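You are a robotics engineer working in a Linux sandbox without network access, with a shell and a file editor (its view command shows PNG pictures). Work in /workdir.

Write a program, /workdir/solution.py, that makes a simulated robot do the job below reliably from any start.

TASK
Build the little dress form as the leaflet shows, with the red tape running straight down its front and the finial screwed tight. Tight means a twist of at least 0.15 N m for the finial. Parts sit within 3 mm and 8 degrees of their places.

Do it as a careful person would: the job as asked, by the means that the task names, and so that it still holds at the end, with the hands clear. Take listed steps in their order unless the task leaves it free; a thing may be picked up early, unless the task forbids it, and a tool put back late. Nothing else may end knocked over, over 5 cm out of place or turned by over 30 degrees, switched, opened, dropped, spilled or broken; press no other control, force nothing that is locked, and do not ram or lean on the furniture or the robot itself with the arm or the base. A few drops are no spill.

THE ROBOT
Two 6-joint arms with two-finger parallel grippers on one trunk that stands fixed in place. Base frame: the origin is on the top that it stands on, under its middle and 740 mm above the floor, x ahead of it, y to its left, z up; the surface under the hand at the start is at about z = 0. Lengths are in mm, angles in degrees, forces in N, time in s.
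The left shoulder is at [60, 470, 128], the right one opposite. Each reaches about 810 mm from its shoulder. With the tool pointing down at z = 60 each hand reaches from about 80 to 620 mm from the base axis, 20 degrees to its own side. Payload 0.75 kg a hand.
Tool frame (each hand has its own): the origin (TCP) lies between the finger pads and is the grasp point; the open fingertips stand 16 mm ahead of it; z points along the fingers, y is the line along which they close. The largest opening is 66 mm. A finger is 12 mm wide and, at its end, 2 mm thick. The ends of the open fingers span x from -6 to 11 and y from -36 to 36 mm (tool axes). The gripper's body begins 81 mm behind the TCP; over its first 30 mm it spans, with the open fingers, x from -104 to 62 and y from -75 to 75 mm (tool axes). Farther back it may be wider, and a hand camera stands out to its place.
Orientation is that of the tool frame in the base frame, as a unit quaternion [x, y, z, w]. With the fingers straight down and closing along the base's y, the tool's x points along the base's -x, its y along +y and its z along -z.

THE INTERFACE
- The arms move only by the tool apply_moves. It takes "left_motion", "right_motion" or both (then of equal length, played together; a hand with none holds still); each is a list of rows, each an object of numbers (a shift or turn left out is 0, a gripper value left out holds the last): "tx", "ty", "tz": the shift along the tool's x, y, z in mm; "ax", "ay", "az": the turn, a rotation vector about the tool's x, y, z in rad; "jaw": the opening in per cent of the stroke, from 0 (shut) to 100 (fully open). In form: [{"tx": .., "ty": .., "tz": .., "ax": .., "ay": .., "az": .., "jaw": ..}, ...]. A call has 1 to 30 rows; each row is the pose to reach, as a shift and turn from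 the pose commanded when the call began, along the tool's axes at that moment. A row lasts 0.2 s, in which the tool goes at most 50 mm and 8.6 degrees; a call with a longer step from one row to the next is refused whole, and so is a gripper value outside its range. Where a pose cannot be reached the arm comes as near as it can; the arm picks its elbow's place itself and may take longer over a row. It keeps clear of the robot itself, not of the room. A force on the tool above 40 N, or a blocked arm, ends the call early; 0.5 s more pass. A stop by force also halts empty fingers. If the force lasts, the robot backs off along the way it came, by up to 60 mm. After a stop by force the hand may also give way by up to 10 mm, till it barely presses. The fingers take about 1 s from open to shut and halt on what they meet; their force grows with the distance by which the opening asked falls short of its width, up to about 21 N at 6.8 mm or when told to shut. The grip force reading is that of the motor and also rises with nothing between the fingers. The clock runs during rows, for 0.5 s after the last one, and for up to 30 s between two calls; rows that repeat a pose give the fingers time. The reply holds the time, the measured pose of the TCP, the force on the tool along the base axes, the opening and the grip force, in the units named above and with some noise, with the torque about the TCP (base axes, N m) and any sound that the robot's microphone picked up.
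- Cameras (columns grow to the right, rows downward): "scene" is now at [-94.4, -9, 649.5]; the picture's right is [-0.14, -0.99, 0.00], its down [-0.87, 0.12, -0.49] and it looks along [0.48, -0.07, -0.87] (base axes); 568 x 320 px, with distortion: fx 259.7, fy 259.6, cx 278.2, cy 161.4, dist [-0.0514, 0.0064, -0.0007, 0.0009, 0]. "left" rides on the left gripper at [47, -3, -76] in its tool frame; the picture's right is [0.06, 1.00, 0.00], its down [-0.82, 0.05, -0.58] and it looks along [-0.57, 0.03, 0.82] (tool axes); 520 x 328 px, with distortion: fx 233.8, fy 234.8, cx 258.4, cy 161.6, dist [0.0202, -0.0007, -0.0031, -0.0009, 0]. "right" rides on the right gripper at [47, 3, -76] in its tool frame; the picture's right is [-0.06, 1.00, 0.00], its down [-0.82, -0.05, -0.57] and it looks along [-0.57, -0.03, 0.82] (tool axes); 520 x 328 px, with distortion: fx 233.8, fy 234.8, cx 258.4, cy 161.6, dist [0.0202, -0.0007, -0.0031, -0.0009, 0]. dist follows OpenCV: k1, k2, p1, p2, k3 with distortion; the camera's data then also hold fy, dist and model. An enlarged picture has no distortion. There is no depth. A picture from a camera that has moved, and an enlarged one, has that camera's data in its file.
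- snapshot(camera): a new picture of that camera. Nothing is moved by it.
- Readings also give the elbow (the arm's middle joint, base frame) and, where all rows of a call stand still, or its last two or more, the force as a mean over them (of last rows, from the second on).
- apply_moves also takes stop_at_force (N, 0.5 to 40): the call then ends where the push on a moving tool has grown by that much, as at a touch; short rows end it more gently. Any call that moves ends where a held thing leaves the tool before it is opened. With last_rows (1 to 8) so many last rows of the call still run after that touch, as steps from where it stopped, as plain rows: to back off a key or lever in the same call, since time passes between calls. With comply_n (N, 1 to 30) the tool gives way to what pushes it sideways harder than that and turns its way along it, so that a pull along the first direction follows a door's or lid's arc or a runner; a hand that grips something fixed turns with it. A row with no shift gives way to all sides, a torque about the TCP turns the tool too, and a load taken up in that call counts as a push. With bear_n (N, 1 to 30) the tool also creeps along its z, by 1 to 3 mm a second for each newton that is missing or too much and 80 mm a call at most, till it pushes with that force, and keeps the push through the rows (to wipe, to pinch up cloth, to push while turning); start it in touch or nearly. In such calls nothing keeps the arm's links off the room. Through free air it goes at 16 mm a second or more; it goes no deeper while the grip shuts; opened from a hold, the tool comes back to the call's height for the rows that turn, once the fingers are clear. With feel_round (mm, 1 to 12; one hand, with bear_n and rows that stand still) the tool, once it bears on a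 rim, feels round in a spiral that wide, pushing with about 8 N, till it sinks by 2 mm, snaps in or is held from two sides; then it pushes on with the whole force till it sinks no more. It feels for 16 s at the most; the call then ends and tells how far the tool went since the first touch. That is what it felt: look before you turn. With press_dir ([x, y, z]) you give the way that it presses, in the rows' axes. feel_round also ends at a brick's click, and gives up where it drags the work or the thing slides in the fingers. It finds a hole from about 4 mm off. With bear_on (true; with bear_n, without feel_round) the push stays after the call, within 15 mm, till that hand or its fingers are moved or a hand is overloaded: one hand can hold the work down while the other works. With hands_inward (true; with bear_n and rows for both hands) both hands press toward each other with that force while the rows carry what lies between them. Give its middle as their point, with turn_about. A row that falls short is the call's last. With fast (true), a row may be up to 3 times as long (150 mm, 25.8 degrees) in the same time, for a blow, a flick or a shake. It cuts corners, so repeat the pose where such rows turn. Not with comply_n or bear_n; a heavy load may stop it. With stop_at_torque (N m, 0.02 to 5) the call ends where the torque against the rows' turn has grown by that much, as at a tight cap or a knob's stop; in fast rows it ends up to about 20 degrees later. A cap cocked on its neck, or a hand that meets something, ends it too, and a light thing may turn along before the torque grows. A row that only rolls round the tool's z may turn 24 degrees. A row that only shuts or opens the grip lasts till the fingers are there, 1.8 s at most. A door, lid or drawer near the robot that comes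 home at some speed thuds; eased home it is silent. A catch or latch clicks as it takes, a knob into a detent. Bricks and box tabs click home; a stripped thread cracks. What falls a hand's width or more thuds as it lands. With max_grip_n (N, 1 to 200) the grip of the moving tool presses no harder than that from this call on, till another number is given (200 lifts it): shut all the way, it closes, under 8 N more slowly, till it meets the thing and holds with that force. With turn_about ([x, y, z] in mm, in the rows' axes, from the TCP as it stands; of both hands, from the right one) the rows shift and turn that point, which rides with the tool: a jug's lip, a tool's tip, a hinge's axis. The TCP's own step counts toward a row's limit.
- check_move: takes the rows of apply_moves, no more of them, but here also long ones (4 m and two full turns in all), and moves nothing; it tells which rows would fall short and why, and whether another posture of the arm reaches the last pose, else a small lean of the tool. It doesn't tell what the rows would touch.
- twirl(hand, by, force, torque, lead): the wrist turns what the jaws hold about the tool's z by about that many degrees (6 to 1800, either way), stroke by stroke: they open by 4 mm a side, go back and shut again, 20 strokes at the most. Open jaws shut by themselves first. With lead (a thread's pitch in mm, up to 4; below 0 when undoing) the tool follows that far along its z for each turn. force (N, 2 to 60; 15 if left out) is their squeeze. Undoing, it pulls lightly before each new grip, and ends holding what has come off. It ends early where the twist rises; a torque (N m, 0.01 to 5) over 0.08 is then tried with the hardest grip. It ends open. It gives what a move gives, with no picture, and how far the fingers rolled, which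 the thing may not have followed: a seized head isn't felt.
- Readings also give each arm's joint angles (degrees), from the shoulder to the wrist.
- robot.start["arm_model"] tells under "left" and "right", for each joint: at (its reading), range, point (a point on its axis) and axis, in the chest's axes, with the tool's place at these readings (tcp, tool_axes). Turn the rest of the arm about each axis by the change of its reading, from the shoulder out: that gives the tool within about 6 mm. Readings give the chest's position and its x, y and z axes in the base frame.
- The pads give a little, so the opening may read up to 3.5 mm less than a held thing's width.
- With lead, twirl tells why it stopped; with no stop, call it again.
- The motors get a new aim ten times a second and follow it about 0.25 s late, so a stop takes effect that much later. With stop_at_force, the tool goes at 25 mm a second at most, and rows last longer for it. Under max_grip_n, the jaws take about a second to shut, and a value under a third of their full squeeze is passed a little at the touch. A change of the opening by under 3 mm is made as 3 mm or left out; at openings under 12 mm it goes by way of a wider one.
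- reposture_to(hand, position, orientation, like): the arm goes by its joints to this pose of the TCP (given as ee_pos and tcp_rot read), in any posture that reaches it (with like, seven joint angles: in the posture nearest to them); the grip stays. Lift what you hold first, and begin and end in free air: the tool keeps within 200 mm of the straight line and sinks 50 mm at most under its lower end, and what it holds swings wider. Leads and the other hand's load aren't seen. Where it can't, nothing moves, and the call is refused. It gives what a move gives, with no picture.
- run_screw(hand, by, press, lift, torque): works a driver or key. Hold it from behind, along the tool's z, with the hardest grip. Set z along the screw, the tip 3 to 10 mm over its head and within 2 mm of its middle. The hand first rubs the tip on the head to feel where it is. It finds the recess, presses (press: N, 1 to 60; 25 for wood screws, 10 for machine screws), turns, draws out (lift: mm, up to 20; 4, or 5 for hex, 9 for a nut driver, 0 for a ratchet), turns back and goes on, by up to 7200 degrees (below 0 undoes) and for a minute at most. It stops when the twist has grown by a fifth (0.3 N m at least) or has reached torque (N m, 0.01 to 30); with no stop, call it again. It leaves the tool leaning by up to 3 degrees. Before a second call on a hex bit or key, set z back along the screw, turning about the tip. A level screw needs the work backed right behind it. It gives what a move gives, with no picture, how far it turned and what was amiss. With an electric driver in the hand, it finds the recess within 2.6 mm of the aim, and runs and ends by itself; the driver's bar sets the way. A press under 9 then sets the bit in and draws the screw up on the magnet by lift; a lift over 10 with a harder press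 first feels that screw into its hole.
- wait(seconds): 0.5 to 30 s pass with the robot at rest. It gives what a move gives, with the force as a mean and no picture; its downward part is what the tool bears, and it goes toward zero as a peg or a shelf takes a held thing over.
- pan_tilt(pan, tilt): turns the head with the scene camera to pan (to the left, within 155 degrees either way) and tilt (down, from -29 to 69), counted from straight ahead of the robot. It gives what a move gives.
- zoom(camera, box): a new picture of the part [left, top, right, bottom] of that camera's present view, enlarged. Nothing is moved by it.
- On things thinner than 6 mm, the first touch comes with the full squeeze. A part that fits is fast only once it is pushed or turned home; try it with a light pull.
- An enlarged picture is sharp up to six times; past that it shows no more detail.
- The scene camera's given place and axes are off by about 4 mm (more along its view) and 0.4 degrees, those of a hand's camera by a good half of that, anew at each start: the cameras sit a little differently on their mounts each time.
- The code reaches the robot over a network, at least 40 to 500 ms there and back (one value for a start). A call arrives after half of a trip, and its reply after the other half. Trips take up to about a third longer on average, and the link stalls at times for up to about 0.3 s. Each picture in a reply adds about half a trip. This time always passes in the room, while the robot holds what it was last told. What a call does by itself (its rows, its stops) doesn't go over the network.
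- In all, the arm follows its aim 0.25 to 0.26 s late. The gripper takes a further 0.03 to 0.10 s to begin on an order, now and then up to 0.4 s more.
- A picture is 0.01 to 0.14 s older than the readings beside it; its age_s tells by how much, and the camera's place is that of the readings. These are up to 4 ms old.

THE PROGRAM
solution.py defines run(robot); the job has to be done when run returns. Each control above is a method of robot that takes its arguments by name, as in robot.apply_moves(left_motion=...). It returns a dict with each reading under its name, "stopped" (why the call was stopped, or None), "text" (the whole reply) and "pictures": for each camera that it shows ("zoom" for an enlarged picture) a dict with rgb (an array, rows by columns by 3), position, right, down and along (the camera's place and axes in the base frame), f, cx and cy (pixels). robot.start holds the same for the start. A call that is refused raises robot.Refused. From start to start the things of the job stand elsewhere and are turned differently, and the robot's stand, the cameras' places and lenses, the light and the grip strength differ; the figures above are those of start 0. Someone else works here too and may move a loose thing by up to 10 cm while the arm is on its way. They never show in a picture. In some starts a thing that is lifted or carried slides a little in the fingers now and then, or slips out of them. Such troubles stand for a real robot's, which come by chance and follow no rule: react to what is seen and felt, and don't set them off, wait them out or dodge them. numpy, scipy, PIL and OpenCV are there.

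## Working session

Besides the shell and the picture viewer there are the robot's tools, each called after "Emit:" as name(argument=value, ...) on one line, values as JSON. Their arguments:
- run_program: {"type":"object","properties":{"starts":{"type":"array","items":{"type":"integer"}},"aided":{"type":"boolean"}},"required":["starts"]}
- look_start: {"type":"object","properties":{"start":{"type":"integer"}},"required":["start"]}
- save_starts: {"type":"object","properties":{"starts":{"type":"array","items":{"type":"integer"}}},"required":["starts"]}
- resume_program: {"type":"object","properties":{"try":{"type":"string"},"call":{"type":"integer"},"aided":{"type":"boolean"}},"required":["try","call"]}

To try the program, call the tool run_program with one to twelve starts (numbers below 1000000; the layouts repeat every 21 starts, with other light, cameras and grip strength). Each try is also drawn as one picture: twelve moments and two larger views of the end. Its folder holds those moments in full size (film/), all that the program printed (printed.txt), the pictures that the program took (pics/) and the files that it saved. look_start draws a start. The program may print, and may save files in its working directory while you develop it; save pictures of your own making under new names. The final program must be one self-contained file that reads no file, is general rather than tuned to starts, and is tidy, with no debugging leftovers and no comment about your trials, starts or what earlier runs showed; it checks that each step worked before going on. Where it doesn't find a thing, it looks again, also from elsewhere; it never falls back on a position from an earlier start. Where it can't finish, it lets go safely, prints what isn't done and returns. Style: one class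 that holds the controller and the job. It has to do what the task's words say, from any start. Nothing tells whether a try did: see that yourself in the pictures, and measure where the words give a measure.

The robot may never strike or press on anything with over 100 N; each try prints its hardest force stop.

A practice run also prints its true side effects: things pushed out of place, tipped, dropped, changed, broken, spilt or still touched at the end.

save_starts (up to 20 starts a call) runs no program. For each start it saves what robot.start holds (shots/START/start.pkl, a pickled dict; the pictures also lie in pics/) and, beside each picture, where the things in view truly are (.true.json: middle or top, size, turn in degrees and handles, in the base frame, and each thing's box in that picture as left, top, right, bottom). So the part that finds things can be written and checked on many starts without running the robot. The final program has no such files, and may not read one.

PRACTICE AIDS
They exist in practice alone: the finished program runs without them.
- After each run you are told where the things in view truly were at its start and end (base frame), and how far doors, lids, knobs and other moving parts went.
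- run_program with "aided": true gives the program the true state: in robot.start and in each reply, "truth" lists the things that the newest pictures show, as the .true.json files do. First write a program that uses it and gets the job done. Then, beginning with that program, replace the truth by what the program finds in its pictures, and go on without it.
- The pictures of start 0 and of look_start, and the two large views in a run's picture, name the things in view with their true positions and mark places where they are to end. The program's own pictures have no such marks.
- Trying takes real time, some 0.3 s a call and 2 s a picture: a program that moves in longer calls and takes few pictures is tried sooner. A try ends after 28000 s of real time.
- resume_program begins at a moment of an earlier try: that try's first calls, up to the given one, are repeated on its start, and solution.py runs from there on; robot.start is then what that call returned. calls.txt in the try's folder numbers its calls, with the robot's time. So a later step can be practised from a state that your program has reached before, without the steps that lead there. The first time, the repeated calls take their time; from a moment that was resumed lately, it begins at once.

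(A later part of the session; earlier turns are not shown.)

```bash
cd /workdir/dev && cat src/a_geom.py src/b_shapes.py src/d_room.py src/f_job.py
```

```text
"""Builds the little dress form: foot, column, hem plate, body sections, neck, cap and finial.

Every part is found by fitting its outline to the pictures. One Kalman filter holds the places of
the parts together with the errors of the arms and cameras, so that each look also calibrates the
robot. Lengths are in mm and angles in radians.
"""
import re
from contextlib import suppress
from types import SimpleNamespace as Record

import cv2
import numpy as np
from scipy.sparse.csgraph import dijkstra

DEG = np.pi / 180
HANDS = ("left", "right")
inv = np.linalg.inv
norm = np.linalg.norm


# ------------------------------------------------------------------ poses
def pose(turn=None, place=(0, 0, 0)):
    T = np.eye(4)
    if turn is not None:
        T[:3, :3] = turn
    T[:3, 3] = place
    return T


def shift(x=0.0, y=0.0, z=0.0):
    return pose(None, (x, y, z))


def spin(axis, angle):
    """Rotation matrices about the x, y or z axis (0, 1 or 2)."""
    i, j = (axis + 1) % 3, (axis + 2) % 3
    R = np.zeros(np.shape(angle) + (3, 3))
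    R[..., axis, axis] = 1
    R[..., i, i] = R[..., j, j] = np.cos(angle)
    R[..., j, i] = np.sin(angle)
    R[..., i, j] = -R[..., j, i]
    return R


def turn(axis, angle):
    return pose(spin(axis, angle))


def nudge(step):
    """The pose for a shift and a rotation vector."""
    return pose(cv2.Rodrigues(np.array(step[3:], float))[0], step[:3])


def step_of(T):
    return np.concatenate([T[:3, 3], cv2.Rodrigues(np.ascontiguousarray(T[:3, :3]))[0][:, 0]])


def between(A, B):
    """The step from pose A to pose B, in A's axes."""
    return step_of(inv(A) @ B)


def carry(T, points):
    return points @ T[:3, :3].T + T[:3, 3]


def heading(T):
    return np.arctan2(T[1, 0], T[0, 0])


def wrap(angle):
    return (angle + np.pi) % (2 * np.pi) - np.pi


def spread(across, along, lean, roll):
    """Covariance of a pose: mm in x and y, mm in z, degrees about x and y, degrees about z."""
    return np.diag(np.square([across, across, along, lean * DEG, lean * DEG, roll * DEG]))


def quaternion_matrix(quaternion):
    x, y, z, w = np.array(quaternion) / norm(quaternion)
    K = np.array([[0, -z, y], [z, 0, -x], [-y, x, 0]])
    return np.eye(3) + 2 * w * K + 2 * K @ K


# ------------------------------------------------------------------ the arm
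UPPER_ARM = np.array([59.55, 0.0, 300.0])
FOREARM = 300.0
WRIST_TO_TCP = 199.8
WRIST_FRICTION = 0.025
LOWEST = np.array([-168, -95, 26, -110, 15, -171]) * DEG
HIGHEST = np.array([168, 66, 165, 110, 121, 171]) * DEG
FINGERS_DOWN = turn(1, np.pi)


def links(shoulder, q):
    """Axes and origin of the upper arm, the forearm and the tool, for one or many postures."""
    waist = spin(2, q[..., 0])
    upper = waist @ spin(1, q[..., 1])
    fore = waist @ spin(1, q[..., 1] + q[..., 2]) @ spin(2, q[..., 3])
    tool = fore @ spin(1, q[..., 4]) @ spin(2, q[..., 5])
    elbow = shoulder + upper @ UPPER_ARM
    tcp = elbow + FOREARM * fore[..., 2] + WRIST_TO_TCP * tool[..., 2]
    return (upper, shoulder + 0 * elbow), (fore, elbow), (tool, tcp)


def forward(shoulder, q):
    return pose(*links(shoulder, q)[2])


def backward(shoulder, T):
    """The elbow-up joint angles for a tool pose; out of reach, the arm comes out stretched."""
    x, y, z = T[:3, 3] - WRIST_TO_TCP * T[:3, 2] - shoulder
    upper, offset = norm(UPPER_ARM), np.arctan2(UPPER_ARM[0], UPPER_ARM[2])
    cosine = (x * x + y * y + z * z - upper ** 2 - FOREARM ** 2) / (2 * upper * FOREARM)
    bend = np.arccos(np.clip(cosine, -1, 1))
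    lift = np.arctan2(np.hypot(x, y), z)
    lift -= np.arctan2(FOREARM * np.sin(bend), upper + FOREARM * np.cos(bend))
    waist = np.arctan2(y, x)
    M = (spin(2, waist) @ spin(1, lift + bend)).T @ T[:3, :3]
    return np.array([waist, lift - offset, bend + offset, np.arctan2(M[1, 2], M[0, 2]),
                     np.arccos(np.clip(M[2, 2], -1, 1)), np.arctan2(M[2, 1], -M[2, 0])])


def droop(q):
    """How far gravity draws each soft joint from its command."""
    _, (fore, elbow), (tool, _) = links(np.zeros(3), q)
    upper, lower, hand = np.array([elbow / 300, fore[:, 2], tool[:, 2]]) @ spin(2, q[0])[:, 0]
    _, pitch, roll = np.cross(tool[:, 2], (0, 0, -1)) @ fore
    return np.array([0, upper + 0.77 * lower + 0.35 * hand, 0.38 * lower, 0.2 * roll, 0.14 * pitch, 0]) * DEG


def play(q):
    """How far a command has to pull at each joint before friction lets it follow."""
    return np.array([0.17, 0.45, 0.31, 0.17, 0.28, 0.23]) * DEG + 0.53 * abs(droop(q))


def paced(shoulder, run, pace):
    """Rows along a run of postures that start and end gently and go about pace mm at most."""
    axes, places = links(shoulder, run)[2]
    turns = norm(np.diff(axes, axis=0), axis=(1, 2)) / np.sqrt(2)
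    lengths = np.maximum(norm(np.diff(places, axis=0), axis=1), turns * 350)
    gone = np.concatenate([[0], np.cumsum(lengths + 1e-6)])
    count = int(gone[-1] / pace) + 1
    speeds = np.concatenate([[0.3, 0.7], np.ones(count - 1), [0.6, 0.3, 0.1]]) if count > 1 else np.ones(1)
    marks = np.cumsum(speeds) / speeds.sum() * gone[-1]
    return np.array([np.interp(marks, gone, joint) for joint in run.T]).T


def within_limits(q, margin=0.0):
    return bool(np.all(q > LOWEST + margin) and np.all(q < HIGHEST - margin))


# ------------------------------------------------------------------ the parts
# A profile lists rings from the bottom up: height, half length, half width, offset of the ring's
# middle along y, and the length over which its corner is rounded. The tape lies on the -y side.
def turned(*rings):
    return [(z, r, r, 0, cut) for z, r, cut in rings], 2.0


def tenon(z):
    return [(z, 9.9, 6, 0, 0), (z + 11, 10, 6, 0, 1.5)], 11.0


PROFILES = {
    "foot": [turned((0.9, 61.7, 0.5), (9.3, 61.6, 0.8), (11.9, 57.5, 0.5), (15.5, 54.5, 0.8),
                    (18.7, 25.6, 0.5), (22, 24, 0.8)), tenon(22)],
    "column": [turned((0, 17, 0.7), (13.6, 17, 1.2), (16.9, 11.3, 0.9), (25.7, 13.5, 3.4), (39.1, 9.8, 0.5),
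                      (42.6, 15.9, 0.6), (52, 15.9, 0.8)), tenon(52)],
    "hem": [([(0, 44, 29, 0, 2), (16, 44, 29, 0, 2)], 2.0), tenon(16)],
    "hip": [([(0, 41.4, 26.5, 1.1, 2), (9.6, 41.9, 27, 1.2, 5), (19.2, 42.1, 27.2, 1.4, 5),
              (28.8, 40.9, 26.7, 1.2, 5), (38.4, 38, 25.1, 0.9, 5), (48, 35.3, 23.3, 0.3, 0.7)], 2.3),
            tenon(48)],
    "waist": [([(0, 35.4, 23.4, 0.4, 1), (8, 32.7, 22.1, 0.2, 4), (16, 29.9, 20.8, -0.2, 4),
                (24, 28.6, 20.8, -0.4, 4), (32, 29.7, 20.9, -0.5, 4), (40, 31.9, 21.7, -0.7, 0.6)], 2.3),
              tenon(40)],
    "bust": [([(0, 31.8, 21.8, -0.6, 0.8), (7.6, 33.3, 23.1, -1.3, 4), (15.2, 34.4, 25.2, -2, 4),
               (22.8, 36, 25.7, -2.5, 4), (30.4, 37.2, 25.1, -1.7, 4), (38, 38.9, 23.6, -0.7, 0.8)], 2.3),
             tenon(38)],
    "shoulder": [([(0, 38.7, 23.6, -0.8, 0.8), (6.2, 41.2, 22.8, -0.2, 4), (13.3, 44.6, 20.7, 0.1, 4),
                   (17.9, 44.9, 19.3, 0.3, 4), (19.7, 43.1, 18.7, 0.5, 4), (23.4, 38.1, 17.1, 0.6, 4),
                   (26.2, 31.9, 16.1, 0.6, 4), (29.1, 23.3, 15, 0.3, 4), (31, 15.7, 14.2, 0.2, 4)], 2.3),
                 turned((31, 2.7, 0), (66, 2.7, 0.7))],
    "neck": [turned((0, 13, 1.2), (18, 13, 0.6)), turned((18, 3.6, 0), (18.05, 3.6, 0))],
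    "cap": [turned((0, 16, 2.7), (9, 16, 2)), turned((9, 3.7, 0), (9.05, 3.7, 0))],
    "finial": [turned((0, 9.9, 0.4), (3.2, 9.9, 0.4), (5, 13.35, 0.4), (17.9, 13.35, 0.5), (23.8, 8.1, 0.8),
                      (26.2, 2.7, 3), (29, 0.2, 0.1)), turned((-0.05, 3.6, 0), (0, 3.6, 0))],
}
FINGER_PROFILE = [(-68, 26, 16, 14, 0), (-39, 20.5, 10.5, 8.5, 0), (19.5, 7, 3, 1, 0)], 12.0
PARTS = tuple(PROFILES)
TAPED = ("hip", "waist", "bust", "shoulder")
ROUND = ("neck", "cap", "finial")
TENONED = ("column", "hem", "hip", "waist", "bust")
# The part whose tenon or rod holds a part in line.
BEARER = {name: "shoulder" if name in ROUND else below for below, name in zip(PARTS, PARTS[1:])}
# How high on a part the fingertips take it, and how far over its seat it meets the tenon or rod.
GRIP_HEIGHT = {"column": 53.3, "hem": 17.3, "hip": 49.3, "waist": 41.3, "bust": 39.3, "shoulder": 36,
               "neck": 3.5, "cap": 1.5, "finial": 5}
BODY_GRIPS = {"column": (47, 26), "hem": (8,), "hip": (18,), "waist": (6,), "bust": (20,), "shoulder": (8,),
              "neck": (9,), "cap": (4.5,), "finial": (11,)}
ENTRY = {"column": 9.5, "hem": 9.5, "hip": 9.5, "waist": 9.5, "bust": 9.5, "shoulder": 9.5,
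         "neck": 35, "cap": 17, "finial": 8}
# The thread's length and pitch, the jaws' opening on the finial, and the turn that starts it on the thread.
THREAD, PITCH, FINIAL_GRIP, FIRST_STROKE = 6.0, 1.0, 25.3, 75 * DEG
# Torques on the finial in N m: what the task asks, what leaves a margin, and where turning ends.
TIGHT, ENOUGH, AMPLE = 0.15, 0.185, 0.22
# How far a tenon turns in its mortise either way, and the torque per radian of the form beyond that.
SLACK, STACK_STIFFNESS = 2.55 * DEG, 1.25
DARK = ("foot", "column", "hem", "cap", "finial")
LEAFLET_WIDTH, LEAFLET_LENGTH, LEAFLET_LEAN = 420, 297, 27 * DEG
# ------------------------------------------------------------------ room for the arm
# The arm is a set of balls (x, y, z, radius) on its links; obstacles are upright prisms with
# rounded corners (pose of the middle, half sizes of the flat core, corner radius, half height).
UPPER_BALLS = np.array([(0, 0, 130, 36), (0, 0, 200, 36), (10, 0, 270, 42), (60, 0, 300, 45)], float)
FORE_BALLS = np.array([(0, 0, 60, 36), (0, 0, 115, 34), (0, 0, 170, 38), (0, 0, 220, 50),
                       (0, 0, 260, 50), (0, 0, 300, 44)], float)
HAND_BALLS = np.array([(0, 0, -158, 40), (0, 0, -118, 36), (0, 28, -93, 31), (0, -28, -93, 31),
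                       (0, 55, -93, 31), (0, -55, -93, 31), (-48, 0, -115, 26), (-80, 0, -112, 34),
                       (47, 0, -86, 18)], float)
FINGER_BALLS = np.array([(3, 1, 11, 6), (3, 2, 2, 8), (3, 4, -10, 11), (3, 7, -28, 16),
                         (3, 12, -54, 23)], float)
TIP = np.array([2.9, 0, 16.5])
PAD = TIP - (0, 0, 4)
REACH_OF_ROOM = 660
HEAD_AXIS = -160
BODY_BALLS = len(UPPER_BALLS) + len(FORE_BALLS) + len(HAND_BALLS)


def prism(T, core, radius, half_height):
    return Record(into=inv(T), size=np.array([*core, radius, half_height], float))


def pillar(x, y, radius, height):
    return prism(shift(x, y, height / 2), (0, 0), radius, height / 2)


def part_prisms(name, T):
    found = []
    for solid in SOLIDS[name]:
        a, b, h = (solid.high - solid.low) / 2
        found.append(prism(T @ shift(*(solid.high + solid.low) / 2), (a - min(a, b), 0), b, h))
    return found


def part_balls(name):
    """Balls that fill a carried part, in its own frame."""
    a, b, _ = SOLIDS[name][0].high
    radius = min(b, BODY_HEIGHT[name] / 2, 12)
    around = np.linspace(0, 2 * np.pi, 8, endpoint=False)
    return np.array([((a - radius) * np.cos(t), (b - radius) * np.sin(t), z, radius + 2)
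                     for t in around for z in {radius, BODY_HEIGHT[name] - radius}])


def stand_prisms(shoulders):
    """The head's post and the arms' pedestals."""
    found = [pillar(0, 0, 52, 45), pillar(0, 0, 35, 100),
             prism(shift(-80, 0, 370) @ turn(1, -16.5 * DEG), (0, 0), 20, 300)]
    for x, y, _ in shoulders:
        found += [pillar(x, y, 112, 12), pillar(x, y, 105, 88),
                  prism(shift(x - 130, y, 40), (60, 35), 25, 40)]
    return found


def leaflet_prisms(T):
    sheet = T @ turn(0, -LEAFLET_LEAN) @ shift(z=LEAFLET_LENGTH / 2)
    half = LEAFLET_WIDTH / 2
    return [prism(sheet, (half, 0), 8, LEAFLET_LENGTH / 2), prism(T @ shift(0, 150, 130), (half, 40), 8, 130),
            prism(T @ shift(0, 90, 50), (half, 35), 8, 50)]


def gaps(balls, prisms):
    """Distance of each ball from the nearest prism."""
    into, size = np.array([p.into for p in prisms]), np.array([p.size for p in prisms])
    local = abs(np.einsum("pij,...j->...pi", into[:, :3, :3], balls[..., :3]) + into[:, :3, 3])
    side = norm(np.maximum(local[..., :2] - size[:, :2], 0), axis=-1) - size[:, 2]
    top = local[..., 2] - size[:, 3]
    distance = np.hypot(np.maximum(side, 0), np.maximum(top, 0)) + np.minimum(np.maximum(side, top), 0)
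    return distance.min(-1) - balls[..., 3]


def tool_turn(azimuth, lean):
    """Fingers down, the camera looking toward the azimuth, then leaning that way."""
    return turn(2, azimuth) @ turn(1, -lean) @ FINGERS_DOWN


def upright(T):
    return T[2, 2] > np.cos(20 * DEG)


def grips(name, standing):
    """Tool poses in a part's frame: from above by its tenon or rod, and if it lies, also by its body."""
    found, any_way = [], range(0, 360, 15)
    for azimuth in (0, 90, 180, 270) if name in TENONED else any_way:
        crosswise = name in TENONED and azimuth % 180 > 0
        width = 20 if crosswise else 2 * SOLIDS[name][name not in ROUND].high[1]
        for lean in range(-30, 31, 10) if standing else range(-50, 51, 10):
            tool = (shift(z=GRIP_HEIGHT[name] + 4.7 * abs(np.sin(lean * DEG)))
                    @ tool_turn(azimuth * DEG, lean * DEG) @ shift(*-TIP))
            if standing or name not in ROUND:
                found.append(Record(tool=tool, width=width, cost=abs(lean) / 10 + 2 * crosswise,
                                    kind=(azimuth * (name not in ROUND), lean)))
    for height in () if standing else BODY_GRIPS[name]:
        for azimuth in any_way if name in ROUND + ("column",) else (0, 180):
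            for lean in range(-180, 180, 10):
                for depth in (2, 7):
                    tool = shift(z=height) @ tool_turn(azimuth * DEG, lean * DEG) @ shift(*(0, 0, depth) - TIP)
                    found.append(Record(tool=tool, width=2 * SOLIDS[name][0].high[1],
                                        cost=abs(lean) / 10 - depth / 7, kind=None))
    return found



    def is_parked(self, hand):
        arm = self.arms[hand]
        return arm.parked is not None and abs(arm.q - arm.parked).max() < 3 * DEG

    def park(self, hand):
        arm = self.arms[hand]
        if not self.is_parked(hand):
            self.travel(hand, self.posture(hand, shift(260, arm.shoulder[1], 300) @ FINGERS_DOWN))
            arm.parked = arm.q

    def clear_view(self):
        """Takes the hands aside by a way that is free wherever the parts and the leaflet stand."""
        for hand, arm in self.arms.items():
            (x, y, z), side = self.tool(hand)[:3, 3], np.sign(arm.shoulder[1])
            self.glide(hand, shift(min(x, 290), side * max(side * y, 150), max(z, 230)) @ FINGERS_DOWN, 30)
        for hand in HANDS:
            self.park(hand)

    def viewpoints(self, hand, point, distances, slants, azimuths=(-np.pi, np.pi)):
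        """Postures from which the hand's camera sees the point, the nearest first."""
        draw, arm = self.random.uniform, self.arms[hand]
        found = [self.posture(hand, self.eye_pose(hand, point, draw(*distances), draw(*azimuths),
                                                  draw(*slants) * DEG)) for _ in range(80)]
        found = np.array([q for q in found if within_limits(q, 4 * DEG)]).reshape(-1, 6)
        room = self.room(hand, found, self.things(), load=self.load_of(hand))
        found = found[room > (25 if arm.calibrated else 50)]
        return found[np.argsort(norm((found - arm.q) * [2, 2, 2, 2, 2, 1], axis=1))]

    def hover(self, point, distances, slants, azimuths=(-np.pi, np.pi)):
        """Brings the camera of a free hand to see a point; gives that hand, or None."""
        for hand in sorted(HANDS, key=lambda hand: norm(self.arms[hand].shoulder - point)):
            choice = self.viewpoints(hand, point, distances, slants, azimuths)
            if len(choice) and not self.arms[hand].load:
                self.park(other_hand(hand))
                self.travel(hand, choice[0])
                return hand

    # -------------------------------------------------------------- finding things
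    def missing(self):
        return [name for name in PARTS if name not in self.stored]

    def unstack(self, name):
        """No longer counts a part, nor those above it, as built in."""
        if name in self.stack:
            del self.stack[self.stack.index(name):]
            self.snug = self.straight = False
            self.torques = []

    def forget(self, name):
        self.last_seen = self.middle(name)
        self.unstack(name)
        self.tape.pop(name, None)
        del self.stored[name]

    def find_front(self):
        """The form is to face the way that the leaflet faces."""
        for pan, tilt in ((0, 50), (0, 68), (45, 55), (-45, 55), (110, 68), (-110, 68), (150, 68), (-150, 68)):
            view = self.aim_head(pan, tilt)
            leaflet = find_leaflet(view, self.camera("scene"), materials(view))
            if leaflet is not None:
                self.furniture += leaflet_prisms(leaflet)
                self.front = -leaflet[:3, 1]
                return
        raise Setback("the leaflet was not found")

    def known_pixels(self, view):
        mask = np.zeros(view.size[::-1], bool)
        for name in self.stored:
            T = inv(self.camera(view.camera)) @ self.place(name)
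            if T[2, 3] > 80:
                mask |= grown(silhouette(view, name, T), 2 * view.f / T[2, 3])
        return mask

    def adopt(self, view, name, T):
        """Takes in a part newly seen at pose T; one that touches no other rests on the table."""
        balls, eye = part_balls(name), self.camera(view.camera)
        others = [found for other in self.stored for found in part_prisms(other, self.place(other))]
        alone = not others or gaps(np.c_[carry(T, balls[:, :3]), balls[:, 3] - 2], others).min() > 0
        self.assume(name, T, 0)
        self.rebase(name, lambda x: self.camera(view.camera, x) @ inv(eye) @ T, (view.camera,))
        self.loosen(SLOTS[name], spread(8, 8, 6, 4))
        if not self.measure(view, name):
            self.forget(name)
        elif alone and T[2, 2] > np.cos(6 * DEG) and abs(T[2, 3]) < 8:
            self.learn(lambda x: self.place(name, x)[2, [0, 1, 3]], (name,), np.diag([0.002, 0.002, 0.1]) ** 2)
        elif alone:
            self.learn(lambda x: np.array([lowest(name, self.place(name, x))]), (name,), np.eye(1))

    def identify(self, camera, point):
        """Looks closely at a place, and takes in the missing part that lies there, if any."""
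        box = self.box(camera, point, 150)
        if box is None:
            return
        view = self.take(camera, box)
        self.furnish(view)
        eye, stuff, known = self.camera(camera), materials(view), self.known_pixels(view)
        found = [(0, None, None)]
        for rests in (slice(1), slice(1, None)):
            found += [(score, name, T) for name in self.missing()
                      for score, T in guesses(view, eye, stuff, name, point, RESTING[name][rests], known)]
            score, name, T = max(found, key=lambda guess: guess[0])
            if len(self.missing()) > 3 and score > 0.65:
                break
        if score > 0.58:
            self.adopt(view, name, T)

    def perches(self, name):
        """Poses in which a part may lie on the stack, each with its doubt: seated, raised or tipped."""
        seat, entry = self.seat(name), ENTRY[name]
        found = [(seat @ turn(2, angle) @ shift(z=rise), LOOSE / 4)
                 for angle in (0, np.pi)[:1 + (name in TAPED)] for rise in (0, entry / 2, entry)]
        return found + [(seat @ nudge((0, 0, entry - 2, tilt * np.cos(way), tilt * np.sin(way), 0)), spread(2, 2, 9, 3))
                        for tilt in (20 * DEG, 50 * DEG) for way in np.arange(8) * 45 * DEG]

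    def seek_on_stack(self, camera):
        """Looks whether the part that comes next lies on the stack, seated or not."""
        self.count_stack()
        while self.stack and len(self.stack) < len(PARTS) and PARTS[len(self.stack)] in self.missing():
            name = PARTS[len(self.stack)]
            box = self.box(camera, carry(self.seat(name), middle_of(name)), 130)
            if box is None:
                return
            view = self.take(camera, box)
            self.furnish(view)
            eye, stuff, known, found = self.camera(camera), materials(view), self.known_pixels(view), [(0, None)]
            for T, doubt in self.perches(name):
                fit = fit_part(view, name, inv(eye) @ T, doubt)
                if fit:
                    score = likeness(view, stuff, name, fit, known & (silhouette(view, name, fit.pose) == 0))
                    found.append((score - 0.05 * (T[2, 2] < 0.99), eye @ fit.pose))
            score, T = max(found, key=lambda guess: guess[0])
            if score < 0.62:
                return
            self.adopt(view, name, T)
            self.count_stack()
            if name not in self.stack:
                return

    def lookouts(self, hands_first):
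        """Brings a camera to one place after the other, and names it each time."""
        head = [(0, 68), (0, 50), (40, 62), (-40, 62), (100, 68), (-100, 68)]
        spots = [(x, y, 0) for x in (200, 40, 340) for y in (0, 170, -170, 340, -340)]
        for pan, tilt in [] if hands_first else head:
            self.aim_head(pan, tilt)
            yield "scene"
        for spot in sorted(spots, key=lambda spot: norm(spot - self.last_seen)):
            hand = self.hover(np.array(spot), (270, 330), (5, 30))
            if hand:
                yield hand

    def survey(self, hands_first=False):
        """Finds the parts whose places are not known."""
        lookouts = self.lookouts(hands_first)
        while self.missing():
            camera = next(lookouts, None)
            if camera is None:
                raise Setback("not found: " + ", ".join(self.missing()))
            self.seek_on_stack(camera)
            view = self.take(camera)
            points = blobs(view, self.camera(camera), materials(view), self.known_pixels(view))
            for point in points[:2 * len(self.missing()) + 4]:
                if self.missing() and all(norm(self.middle(name) - point) > 15 for name in self.stored):
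                    self.identify(camera, point)
        self.count_stack()

    def review(self):
        """Checks from the head that the loose parts and the top of the stack are where they were."""
        def look(name, doubt):
            return self.track(self.close_up(self.middle(name), 150 if name == "foot" else 110), name, doubt)

        if self.stack[1:]:
            look("foot", spread(3, 0.1, 0.05, 0.1))
            self.expect_stack()
        loose = [name for name in self.stored if name not in self.stack and not self.holder(name)]
        for name in loose + self.stack[::-1]:
            found = look(name, spread(1.5, 1, 1.5, 3))
            if found is False:
                for gone in self.stack[self.stack.index(name):] if name in self.stack else [name]:
                    self.forget(gone)
            elif found and name in self.stack:
                if self.sits(name):
                    return
                self.unstack(name)

    def calibrate(self, hand):
        """Looks at the foot and its neighbours from many sides, which shows the arm's errors."""
        arm = self.arms[hand]
        self.park(other_hand(hand))
        for _ in range(12):
            foot = self.place("foot")[:3, 3]
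            spot = foot + (len(arm.used) % 2) * 0.35 * (arm.shoulder - foot) * [1, 1, 0]
            choice = self.viewpoints(hand, spot, (200, 320), (5, 50))
            if not len(choice):
                continue
            apart = [norm((choice - q) * [2, 2, 2, 2, 2, 1], axis=1) for q in arm.used]
            self.travel(hand, choice[np.min(apart, axis=0).argmax() if apart else 0])
            view = self.take(hand)
            near = sorted(self.stored, key=lambda name: (name != "foot", -SOLIDS[name][0].high[0]))
            if any([self.measure(view, name) for name in near]):
                arm.used.append(arm.q)
                arm.calibrated = len(arm.used) >= 3
            if len(arm.used) >= 7:
                return
        raise Setback(f"the {hand} hand's camera does not make out the parts")

    def keep_in_sight(self, hand, name):
        """Measures a part from a hand; where the hand sees that it is gone, it counts as missing."""
        found = self.track(self.take(hand), name, LOOSE)
        if found is False:
            self.forget(name)
            raise Setback(f"the {name} is not where it was")
        return found

    def find_tape(self, name):
        """Looks at a section from its front or back until it is clear where the tape is."""
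        for attempt in range(6):
            if name in self.tape:
                return
            azimuth = heading(self.place(name)) + (0.5 + attempt) * np.pi
            hand = self.hover(self.middle(name), (150, 260), (35, 65), (azimuth - 0.7, azimuth + 0.7))
            if hand:
                self.keep_in_sight(hand, name)
        if name not in self.tape:
            raise Setback(f"the tape of the {name} was not seen")
```

```bash
cd /workdir/dev && cat src/e_core.py
```

```text
# ------------------------------------------------------------------ the job
# The filter's state. An arm: joint offsets, pedestal pose, camera mount, passing error of the
# tool. The scene camera: mount, passing error. A part: its step from a stored pose.
SLOTS = {"left": np.arange(24), "right": np.arange(24, 48), "scene": np.arange(48, 60)}
SLOTS.update({name: np.arange(6) + 60 + 6 * k for k, name in enumerate(PARTS)})
PASSING = {"left": spread(0.7, 0.7, 0.2, 0.2), "right": spread(0.7, 0.7, 0.2, 0.2),
           "scene": spread(0.3, 0.3, 0.06, 0.06)}
STIRRED = np.array([0.04, 0.12, 0.15, 0.12, 0.12, 0.12]) * DEG
ROW_KEYS = ("tx", "ty", "tz", "ax", "ay", "az")
SIGHT = 18 * DEG
LOOSE = spread(3, 3, 5, 5)


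def other_hand(hand):
    return HANDS[hand == "left"]


class Setback(Exception):
    """A step did not work out."""


class DressFormBuilder:
    def __init__(self, robot):
        self.robot = robot
        start = robot.start
        chest = pose(np.array(start["chest axes"]).T, start["chest position"])
        self.arms = {}
        self.x = np.zeros(60 + 6 * len(PARTS))
        self.P = np.zeros((len(self.x), len(self.x)))
        for hand in HANDS:
            shoulder = carry(chest, np.array(start["arm_model"][hand]["point"][1]))
            self.arms[hand] = Record(shoulder=shoulder, q=None, parked=None, load=None, width=0.0,
                                     calibrated=False, used=[])
            offsets = np.diag(np.square(np.array([1.2, 0.7, 0.7, 3.5, 3.5, 3.5]) * DEG))
            for k, block in enumerate((offsets, spread(7, 5, 0.5, 0.5), spread(1.8, 1.8, 0.3, 0.3),
                                       PASSING[hand])):
                self.loosen(SLOTS[hand][6 * k:6 * k + 6], block)
        self.loosen(SLOTS["scene"][:6], spread(3.5, 6, 0.35, 0.35))
        self.loosen(SLOTS["scene"][6:], PASSING["scene"])
        self.read(start)
        for hand, arm in self.arms.items():
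            arm.mount = inv(forward(arm.shoulder, arm.q)) @ camera_pose(start["pictures"][hand])
            arm.command = arm.q - droop(arm.q)
        self.head = camera_pose(start["pictures"]["scene"])
        self.lenses = start["pictures"]
        self.stored = {}
        self.stack = []
        self.tape = {}
        self.front = None
        self.failed_grips = []
        self.last_seen = np.zeros(3)
        self.taken_upright = True
        self.snug = self.straight = False
        self.torques = []
        self.furniture = stand_prisms([arm.shoulder for arm in self.arms.values()])
        self.random = np.random.default_rng(0)

    # -------------------------------------------------------------- what is believed
    def read(self, reply):
        self.reply = reply
        for hand, arm in self.arms.items():
            T = pose(quaternion_matrix(reply[hand + "_tcp_rot"]), reply[hand + "_ee_pos"])
            q = backward(arm.shoulder, T)
            if arm.q is not None and abs(q - arm.q).max() > 0.1 * DEG:
                self.forget_passing(hand, np.exp(-norm(q - arm.q) / (60 * DEG)))
            arm.q, arm.opening = q, reply[hand + "_opening"]
        return reply

    def loosen(self, slots, covariance):
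        self.P[np.ix_(slots, slots)] += covariance

    def forget_passing(self, name, kept):
        slots = SLOTS[name][-6:]
        self.x[slots] *= kept
        self.P[slots] *= kept
        self.P[:, slots] *= kept
        self.loosen(slots, (1 - kept ** 2) * PASSING[name])

    def pedestal(self, hand, x):
        return shift(*self.arms[hand].shoulder) @ nudge(x[SLOTS[hand][6:12]])

    def tool(self, hand, x=None, q=None):
        """The true pose of a tool, at its present joint readings or at others."""
        x = self.x if x is None else x
        q = (self.arms[hand].q if q is None else q) + x[SLOTS[hand][:6]]
        return self.pedestal(hand, x) @ forward(np.zeros(3), q) @ nudge(x[SLOTS[hand][18:]])

    def posture(self, hand, T):
        """The joint readings at which a tool truly has pose T."""
        errors = self.x[SLOTS[hand]]
        bare = inv(self.pedestal(hand, self.x)) @ T @ inv(nudge(errors[18:]))
        return backward(np.zeros(3), bare) - errors[:6]

    def camera(self, name, x=None):
        x = self.x if x is None else x
        if name == "scene":
            return self.head @ nudge(x[SLOTS[name][:6]] + x[SLOTS[name][6:]])
        return self.tool(name, x) @ self.arms[name].mount @ nudge(x[SLOTS[name][12:18]])

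    def holder(self, name):
        return next((hand for hand in HANDS if self.arms[hand].load == name), None)

    def grip_pose(self, name, x=None):
        """A part's pose in the tool that holds it, else in the base frame."""
        return self.stored[name] @ nudge((self.x if x is None else x)[SLOTS[name]])

    def place(self, name, x=None):
        T, hand = self.grip_pose(name, x), self.holder(name)
        return T if hand is None else self.tool(hand, x) @ T

    def slopes(self, function, x, names):
        """A function of the state and its derivatives by the errors of the named things."""
        names = set(names) | {self.holder(name) for name in names} - {None}
        value = function(x)
        J = np.zeros((len(value), len(x)))
        for i in np.concatenate([SLOTS[name] for name in names]):
            size = 0.1 if self.P[i, i] > 0.02 else 1e-3
            moved = x.copy()
            moved[i] += size
            J[:, i] = (function(moved) - value) / size
        return value, J

    def learn(self, misfit, names, noise, limit=np.inf):
        """Takes in a measurement whose misfit should be nil, unless it is too surprising."""
        x = self.x
        for _ in range(4):
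            value, J = self.slopes(misfit, x, names)
            news = -value - J @ (self.x - x)
            weight = inv(J @ self.P @ J.T + noise)
            gain = self.P @ J.T @ weight
            x, last = self.x + gain @ news, x
            if abs(x - last)[SLOTS[names[0]][3:6]].max() < 0.3 * DEG:
                break
        surprise = news @ weight @ news
        if surprise < limit:
            rest = np.eye(len(x)) - gain @ J
            self.P = rest @ self.P @ rest.T + gain @ noise @ gain.T + np.diag((0.02 * (x - self.x)) ** 2)
            self.x = x
        return surprise

    def assume(self, name, T, doubt):
        """Starts afresh with a part at pose T."""
        slots = SLOTS[name]
        self.stored[name] = T
        self.x[slots] = self.P[slots] = self.P[:, slots] = 0
        self.loosen(slots, doubt)

    def rebase(self, name, function, names):
        """Gives a part the pose that a function of the state yields, with its doubt carried over."""
        T = function(self.x)
        F = np.eye(len(self.x))
        F[SLOTS[name]] = self.slopes(lambda x: between(T, function(x)), self.x, names)[1]
        self.stored[name], self.x[SLOTS[name]], self.P = T, 0, F @ self.P @ F.T

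    # -------------------------------------------------------------- looking
    def finger_poses(self, hand):
        half = self.arms[hand].opening / 2
        return [self.tool(hand) @ shift(3, 0, 0) @ turn(2, side) @ shift(0, half, 0) for side in (0, np.pi)]

    def take(self, camera, box=None):
        if box is None:
            picture = self.robot.snapshot(camera=camera)["pictures"][camera]
        else:
            picture = self.robot.zoom(camera=camera, box=[int(round(b)) for b in box])["pictures"]["zoom"]
        if camera == "scene":
            self.head = camera_pose(picture)
            self.forget_passing("scene", 0.5)
        view = view_of(picture)
        view.camera = camera
        return view

    def furnish(self, view):
        """Enters in a view what may hide things from its camera."""
        into = inv(self.camera(view.camera))
        view.solids = [(name, solid, into @ self.place(name)) for name in self.stored for solid in SOLIDS[name]]
        view.solids += [(None, FINGER, into @ T) for hand in HANDS for T in self.finger_poses(hand)]
        balls = np.vstack([self.balls(hand, self.arms[hand].q)[:BODY_BALLS]
                           for hand in HANDS if hand != view.camera])
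        view.balls = np.c_[carry(into, balls[:, :3]), 0.9 * balls[:, 3]]

    def measure(self, view, name):
        """Fits a part in a view and learns from it: True if found, False if not, None if too little shows."""
        def relative(x):
            return inv(self.camera(view.camera, x)) @ self.place(name, x)

        expected, names = relative(self.x), (view.camera, name)
        at = pixels(view, expected[:3, 3])
        if expected[2, 3] < 30 or (abs(at - view.size / 2) > view.size).any():
            return None
        self.furnish(view)
        J = self.slopes(lambda x: between(expected, relative(x)), self.x, names)[1]
        fit = fit_part(view, name, expected, J @ self.P @ J.T)
        if fit is None or (fit.count < 15 and len(fit.edges.points) < 30):
            return None
        found = fit.share > 0.55 and self.learn(lambda x: between(fit.measured, relative(x)), names,
                                                fit.covariance + spread(0.08, 0.08, 0.1, 0.1), 30) < 30
        if found and name in TAPED and self.tape.get(name) != "seen":
            self.read_tape(view, name)
        return bool(found)

    def read_tape(self, view, name):
        """Notes where a section's tape is, seen or inferred from a plain side, and turns the belief to match."""
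        sides = tape_sides(view, materials(view), name, inv(self.camera(view.camera)) @ self.place(name))
        red = [share is not None and share > 0.6 for share in sides]
        plain = [share is not None and share < 0.1 and name not in self.tape for share in sides]
        if (red[0] or plain[1]) != (red[1] or plain[0]):
            self.tape[name] = "seen" if any(red) else "inferred"
            if red[1] or plain[0]:
                offset = 2 * np.mean(SOLIDS[name][0].rows[:, 3])
                self.rebase(name, lambda x: self.grip_pose(name, x) @ shift(y=offset) @ turn(2, np.pi), (name,))
                self.loosen(SLOTS[name], spread(1.5, 0.1, 0.1, 1.5))
                self.unstack(name)
                self.measure(view, name)

    def track(self, view, name, doubt):
        """Measures a part that may have shifted by about the doubt."""
        found = self.measure(view, name)
        if found is False:
            self.loosen(SLOTS[name], doubt)
            found = self.measure(view, name)
        return found

    def middle(self, name):
        return carry(self.place(name), middle_of(name))

    def box(self, camera, point, width):
        """The part of a camera's picture that shows so many mm round a point, or None."""
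        lens = self.lenses[camera]
        local = carry(inv(self.camera(camera)), np.array(point, float))
        flat = local[:2] / max(local[2], 1)
        k1, k2 = lens.get("dist", (0, 0))[:2]
        at = [lens["cx"], lens["cy"]] + lens["f"] * flat * (1 + k1 * flat @ flat + k2 * (flat @ flat) ** 2)
        size = np.array(lens["rgb"].shape[1::-1])
        half = size / size[1] * np.clip(lens["f"] * width / 2 / max(local[2], 1), size[1] / 12, size[1] / 2)
        if local[2] < 1 or (abs(at - size / 2) > size / 2 - half[1] / 2).any():
            return None
        at = np.clip(at, half, size - half)
        return [*(at - half), *(at + half)]

    def turn_head(self, point):
        away = np.array(point, float) - self.head[:3, 3]
        pan = np.arctan2(point[1], point[0] - HEAD_AXIS) / DEG
        tilt = np.arctan2(-away[2], np.hypot(away[0], away[1])) / DEG
        self.aim_head(pan, tilt)

    def aim_head(self, pan, tilt):
        self.read(self.robot.pan_tilt(pan=float(np.clip(pan, -150, 150)), tilt=float(np.clip(tilt, 0, 68))))
        return self.take("scene")

    def close_up(self, point, width):
        """An enlarged picture from the head, which turns if it has to."""
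        if self.box("scene", point, width) is None:
            self.turn_head(point)
        return self.take("scene", self.box("scene", point, width))

    # -------------------------------------------------------------- room and routes
    def balls(self, hand, q, opening=None, load=None):
        """The arm as balls in the base frame, for one or many postures; load is (part, grip pose)."""
        half = (self.arms[hand].opening if opening is None else opening) / 2
        finger = FINGER_BALLS + [0, half, 0, 0]
        on_tool = [HAND_BALLS, finger, finger * [1, -1, 1, 1]]
        if load:
            filling = part_balls(load[0])
            on_tool.append(np.c_[carry(load[1], filling[:, :3]), filling[:, 3]])
        found = []
        frames = links(np.zeros(3), q + self.x[SLOTS[hand][:6]])
        for (axes, origin), balls in zip(frames, (UPPER_BALLS, FORE_BALLS, np.vstack(on_tool))):
            centres = np.einsum("...ij,bj->...bi", axes, balls[:, :3]) + origin[..., None, :]
            centres = carry(self.pedestal(hand, self.x), centres)
            found.append(np.concatenate([centres, balls[:, 3:] + 0 * centres[..., :1]], -1))
        return np.concatenate(found, -2)

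    def things(self, but=()):
        """The furniture and the parts that are not in a hand."""
        names = [name for name in self.stored if name not in but and not self.holder(name)]
        return self.furniture + [found for name in names for found in part_prisms(name, self.place(name))]

    def obstacles(self, hand):
        other = other_hand(hand)
        balls = self.balls(other, self.arms[other].q, load=self.load_of(other))
        return self.things() + [prism(shift(*ball[:3]), (0, 0), ball[3] + 10, ball[3] + 10) for ball in balls[1::2]]

    def room(self, hand, q, prisms, opening=None, load=None, table=0.0):
        """The least gap round the arm in each posture; the table counts as so much lower."""
        balls = self.balls(hand, q, opening, load)
        over_table = balls[..., 2] - balls[..., 3] + table
        from_walls = REACH_OF_ROOM - abs(balls[..., :2]).max(-1) - balls[..., 3]
        upper, gripper = balls[..., :len(UPPER_BALLS), None, :], balls[..., None, BODY_BALLS - len(HAND_BALLS):, :]
        folded = norm(upper[..., :3] - gripper[..., :3], axis=-1) - upper[..., 3] - gripper[..., 3]
        return np.minimum(np.min([gaps(balls, prisms), over_table, from_walls], axis=(0, -1)),
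                          folded.min((-1, -2)) - 10)

    def load_of(self, hand):
        name = self.arms[hand].load
        return name and (name, self.grip_pose(name))

    def route(self, hand, goal, margin):
        """Postures that lead to the goal by straight runs of the joints, so far clear of everything; or None."""
        arm, prisms, load = self.arms[hand], self.obstacles(hand), self.load_of(hand)
        ends = np.array([arm.q, goal])
        end_room = np.minimum(self.room(hand, ends, prisms, load=load) - 1.5, margin)
        end_places = links(arm.shoulder, ends)[2][1]

        def free(a, b):
            run = np.linspace(a, b, int(abs(b - a).max() / (1.5 * DEG)) + 2)
            away = norm(links(arm.shoulder, run)[2][1][:, None] - end_places, axis=2)
            needed = np.minimum(margin, (end_room + margin / 100 * away).min(1))
            return (self.room(hand, run, prisms, load=load) >= needed).all()

        if free(*ends):
            return [goal]
        nodes = list(ends)
        for q in ends:
            ways = [(0, 0, up) for up in (30, 70, 130, 200)] + list(self.random.normal((0, 0, 50), 50, (16, 3)))
            nodes += [self.posture(hand, shift(*way) @ self.tool(hand, q=q)) for way in ways]
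        for _ in range(150):
            q = ends[0] + self.random.uniform(-0.2, 1.2, 6) * (ends[1] - ends[0])
            q = q + self.random.normal(0, 15 * DEG, 6) * [1, 1, 1, 0.3, 0, 2]
            q[4] = np.pi - q[1] - q[2] + self.random.uniform(-30, 10) * DEG
            nodes.append(q)
        nodes = np.array(nodes)
        usable = self.room(hand, nodes, prisms, load=load) >= margin
        nodes = nodes[(usable & [within_limits(q) for q in nodes]) | (np.arange(len(nodes)) < 2)]
        cost = norm((nodes[:, None] - nodes) * [1.5, 1.5, 1, 0.5, 0.5, 0.3], axis=2) + 0.1
        checked = set()
        for _ in range(400):
            length, parents = dijkstra(cost, indices=1, return_predecessors=True)
            if np.isinf(length[0]):
                break
            path = [0]
            while path[-1] != 1:
                path.append(parents[path[-1]])
            for leg in zip(path, path[1:]):
                if leg not in checked and not free(nodes[leg[0]], nodes[leg[1]]):
                    cost[leg] = cost[leg[::-1]] = np.inf
                    break
                checked.add(leg)
            else:
                return list(nodes[path[1:]])

    def widest_route(self, hand, goal):
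        """A route with as much room as can be had, and that room."""
        for margin in (20, 20, 11, 5) if self.arms[hand].calibrated else (45, 45):
            stops = self.route(hand, goal, margin)
            if stops:
                return stops, margin
        return [], 0

    # -------------------------------------------------------------- moving
    def rows(self, hand, commands):
        """Joint commands as rows, whose rotation vectors run on smoothly beyond half a turn."""
        arm, steps = self.arms[hand], [np.zeros(6)]
        for q in commands:
            step = between(forward(arm.shoulder, arm.command), forward(arm.shoulder, q))
            if norm(step[3:] - steps[-1][3:]) > np.pi:
                step[3:] *= 1 - 2 * np.pi / norm(step[3:])
            steps.append(step)
        return [dict(zip(ROW_KEYS, step.tolist())) for step in steps[1:]]

    def accepts(self, hand, T, spare):
        """Whether a way leads to pose T and the robot, which keeps clear of itself, goes there with mm to spare."""
        poses = [T @ shift(z=-60), T @ shift(z=-30)]
        poses += [shift(*spin(2, k * np.pi / 3) @ (spare, 0, -spare / 2)) @ T for k in range(6)]
        run = [self.posture(hand, T) for T in poses]
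        lead = np.linspace(self.arms[hand].q, run[0], 20)[1:-1]
        rows = self.rows(hand, [q - droop(q) for q in (*lead, *run)])
        self.park(other_hand(hand))
        verdict = self.robot.check_move(**{hand + "_motion": rows})["text"]
        short = [int(row) for row in re.findall(r"\d+", verdict.split("(")[0])]
        return max(short, default=0) <= len(lead) and bool(self.widest_route(hand, run[0])[0])

    def send(self, hand, commands, jaw=None, **options):
        """Plays joint commands as rows; True if they were ended by the torque that was to end them."""
        arm, rows = self.arms[hand], self.rows(hand, commands)
        if jaw is not None:
            rows = [dict(row, jaw=float(np.clip(jaw / 0.66, 0, 100))) for row in rows]
        reply = self.read(self.robot.apply_moves(**{hand + "_motion": rows}, **options))
        arm.command = commands[-1]
        if reply["stopped"] or "short" in reply["text"]:
            arm.command = arm.q - 0.8 * droop(arm.q)
            if not (reply["stopped"] and "stop_at_torque" in options):
                raise Setback(f"the {hand} arm did not get through: {reply['stopped'] or 'it fell short'}")
        return bool(reply["stopped"])

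    def pull(self, hand):
        """How far the command and gravity pull at each joint."""
        arm = self.arms[hand]
        return arm.command + droop(arm.q) - arm.q

    def revise_command(self, hand, moved):
        """Corrects the believed command, which no reading tells, by where the joints came to rest."""
        arm, pull = self.arms[hand], self.pull(hand)
        limit = play(arm.q)
        true = np.where(abs(moved) > STIRRED, np.sign(moved) * limit, np.clip(pull, -limit, limit))
        arm.command = arm.command + 0.4 * np.clip(true - pull, -0.8 * DEG, 0.8 * DEG)

    def run_joints(self, hand, run, pace, in_air=True, **options):
        """Follows close-set postures, the command leading each joint by its droop and play."""
        arm, pull, commands = self.arms[hand], self.pull(hand), []
        last, moved = arm.q, np.zeros(6)
        if not within_limits(run[-1], -3 * DEG) or abs(np.diff(run, axis=0, prepend=[last])).max() > 20 * DEG:
            raise Setback("a pose is out of reach")
        for q in run:
            step = np.where(abs(q - last) > 0.04 * DEG, q - last, 0)
            last, moved = last + step, np.where(step * moved < 0, 0, moved) + step
            pull = np.where(moved, np.sign(moved) * play(q), pull)
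            commands.append(q - droop(q) + pull)
        rows = paced(arm.shoulder, np.array([arm.command] + commands), pace)
        for first in range(0, len(rows), 30):
            if self.send(hand, rows[first:first + 30], **options):
                return True
        if in_air:
            self.revise_command(hand, np.where(abs(moved) > 0.3 * DEG, moved, 0))
        return False

    def travel(self, hand, goal):
        arm, (stops, margin) = self.arms[hand], self.widest_route(hand, goal)
        if not stops:
            raise Setback("there is no free way for the arm")
        for q in stops:
            self.run_joints(hand, np.linspace(arm.q, q, 60)[1:], 14 if margin < 20 else 30 if arm.load else 42)

    def glide(self, hand, T, pace=8, in_air=True):
        """Moves the tool straight to pose T."""
        origin = self.tool(hand)
        step = between(origin, T)
        run = np.array([self.posture(hand, origin @ nudge(share * step)) for share in np.linspace(0, 1, 21)[1:]])
        if norm(step[3:]) > 60 * DEG:
            raise Setback("the hand would have to turn too far")
        self.run_joints(hand, run, pace, in_air)

    def sweep(self, hand, pose_at, start, end, in_air=False, **options):
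        """Takes the tool through the poses for a range of angles; True if the torque ended that."""
        run = np.array([self.posture(hand, pose_at(angle)) for angle in np.linspace(start, end, 41)[1:]])
        return self.run_joints(hand, run, 42 if abs(end - start) > 1 else 15, in_air, **options)

    def trim(self, hand, point, goal, in_air=True):
        """Shifts the command so that a point of the tool comes nearest to the goal; gives what is left.

        Small turns are not carried out reliably, so there is none. The shift is chosen by its
        mean outcome under the joints' play and the scatter of the motors' aim.
        """
        arm, draw = self.arms[hand], self.random.normal
        now, aim, limit = carry(self.tool(hand), point), forward(arm.shoulder, arm.command), play(arm.q)
        effect = np.array([carry(self.tool(hand, q=arm.q + 1e-3 * unit), point) - now for unit in np.eye(6)]) / 1e-3
        drive = np.array([backward(arm.shoulder, shift(*-0.5 * unit) @ aim) - arm.command for unit in np.eye(3)]) / -0.5
        pulls = self.pull(hand) + draw(0, 0.35, (60, 3)) @ drive + draw(0, 0.03 * DEG, (60, 6))
        pulls = np.vstack([pulls, 2 * self.pull(hand) - pulls])
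        best = goal - now
        for width in (2, 0.7, 0.2):
            shifts = best + draw(0, width, (150, 3))
            pulled = pulls + (shifts @ drive)[:, None]
            miss = now + (pulled - np.clip(pulled, -limit, limit)) @ effect - goal
            best = shifts[np.square(miss * [1, 1, 0.4]).sum((1, 2)).argmin()]
        before = arm.q
        self.send(hand, [backward(arm.shoulder, shift(*share * best) @ aim) for share in (0.6, 1)])
        if in_air:
            self.revise_command(hand, arm.q - before)
        return carry(self.tool(hand), point) - goal

    def lower(self, hand, point, T, rises, clear, give=3.2):
        """Steps a point of the tool down the z axis of pose T until it lags by the give; returns its height.

        Above the clear height it touches nothing.
        """
        for rise in rises:
            lag = self.trim(hand, point, (T @ shift(z=rise))[:3, 3], rise > clear)[2]
            if rise < clear and lag > give:
                break
        return rise + lag

    def relax(self, hand):
        """Takes the pull out of the joints, so that the arm stays put when it lets go."""
        q = self.arms[hand].q
        self.send(hand, [q - droop(q)])

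    def set_jaws(self, hand, opening, **options):
        self.send(hand, [self.arms[hand].command] * 2, jaw=opening, **options)

    def eye_pose(self, hand, point, distance, azimuth, slant):
        """The tool pose whose camera sees the point ahead of the fingers, so far off the vertical."""
        sight = np.array([-np.sin(SIGHT), 0, np.cos(SIGHT)])
        spot = self.arms[hand].mount[:3, 3] + distance * sight
        return shift(*point) @ tool_turn(azimuth, slant - SIGHT) @ shift(*-spot)
```

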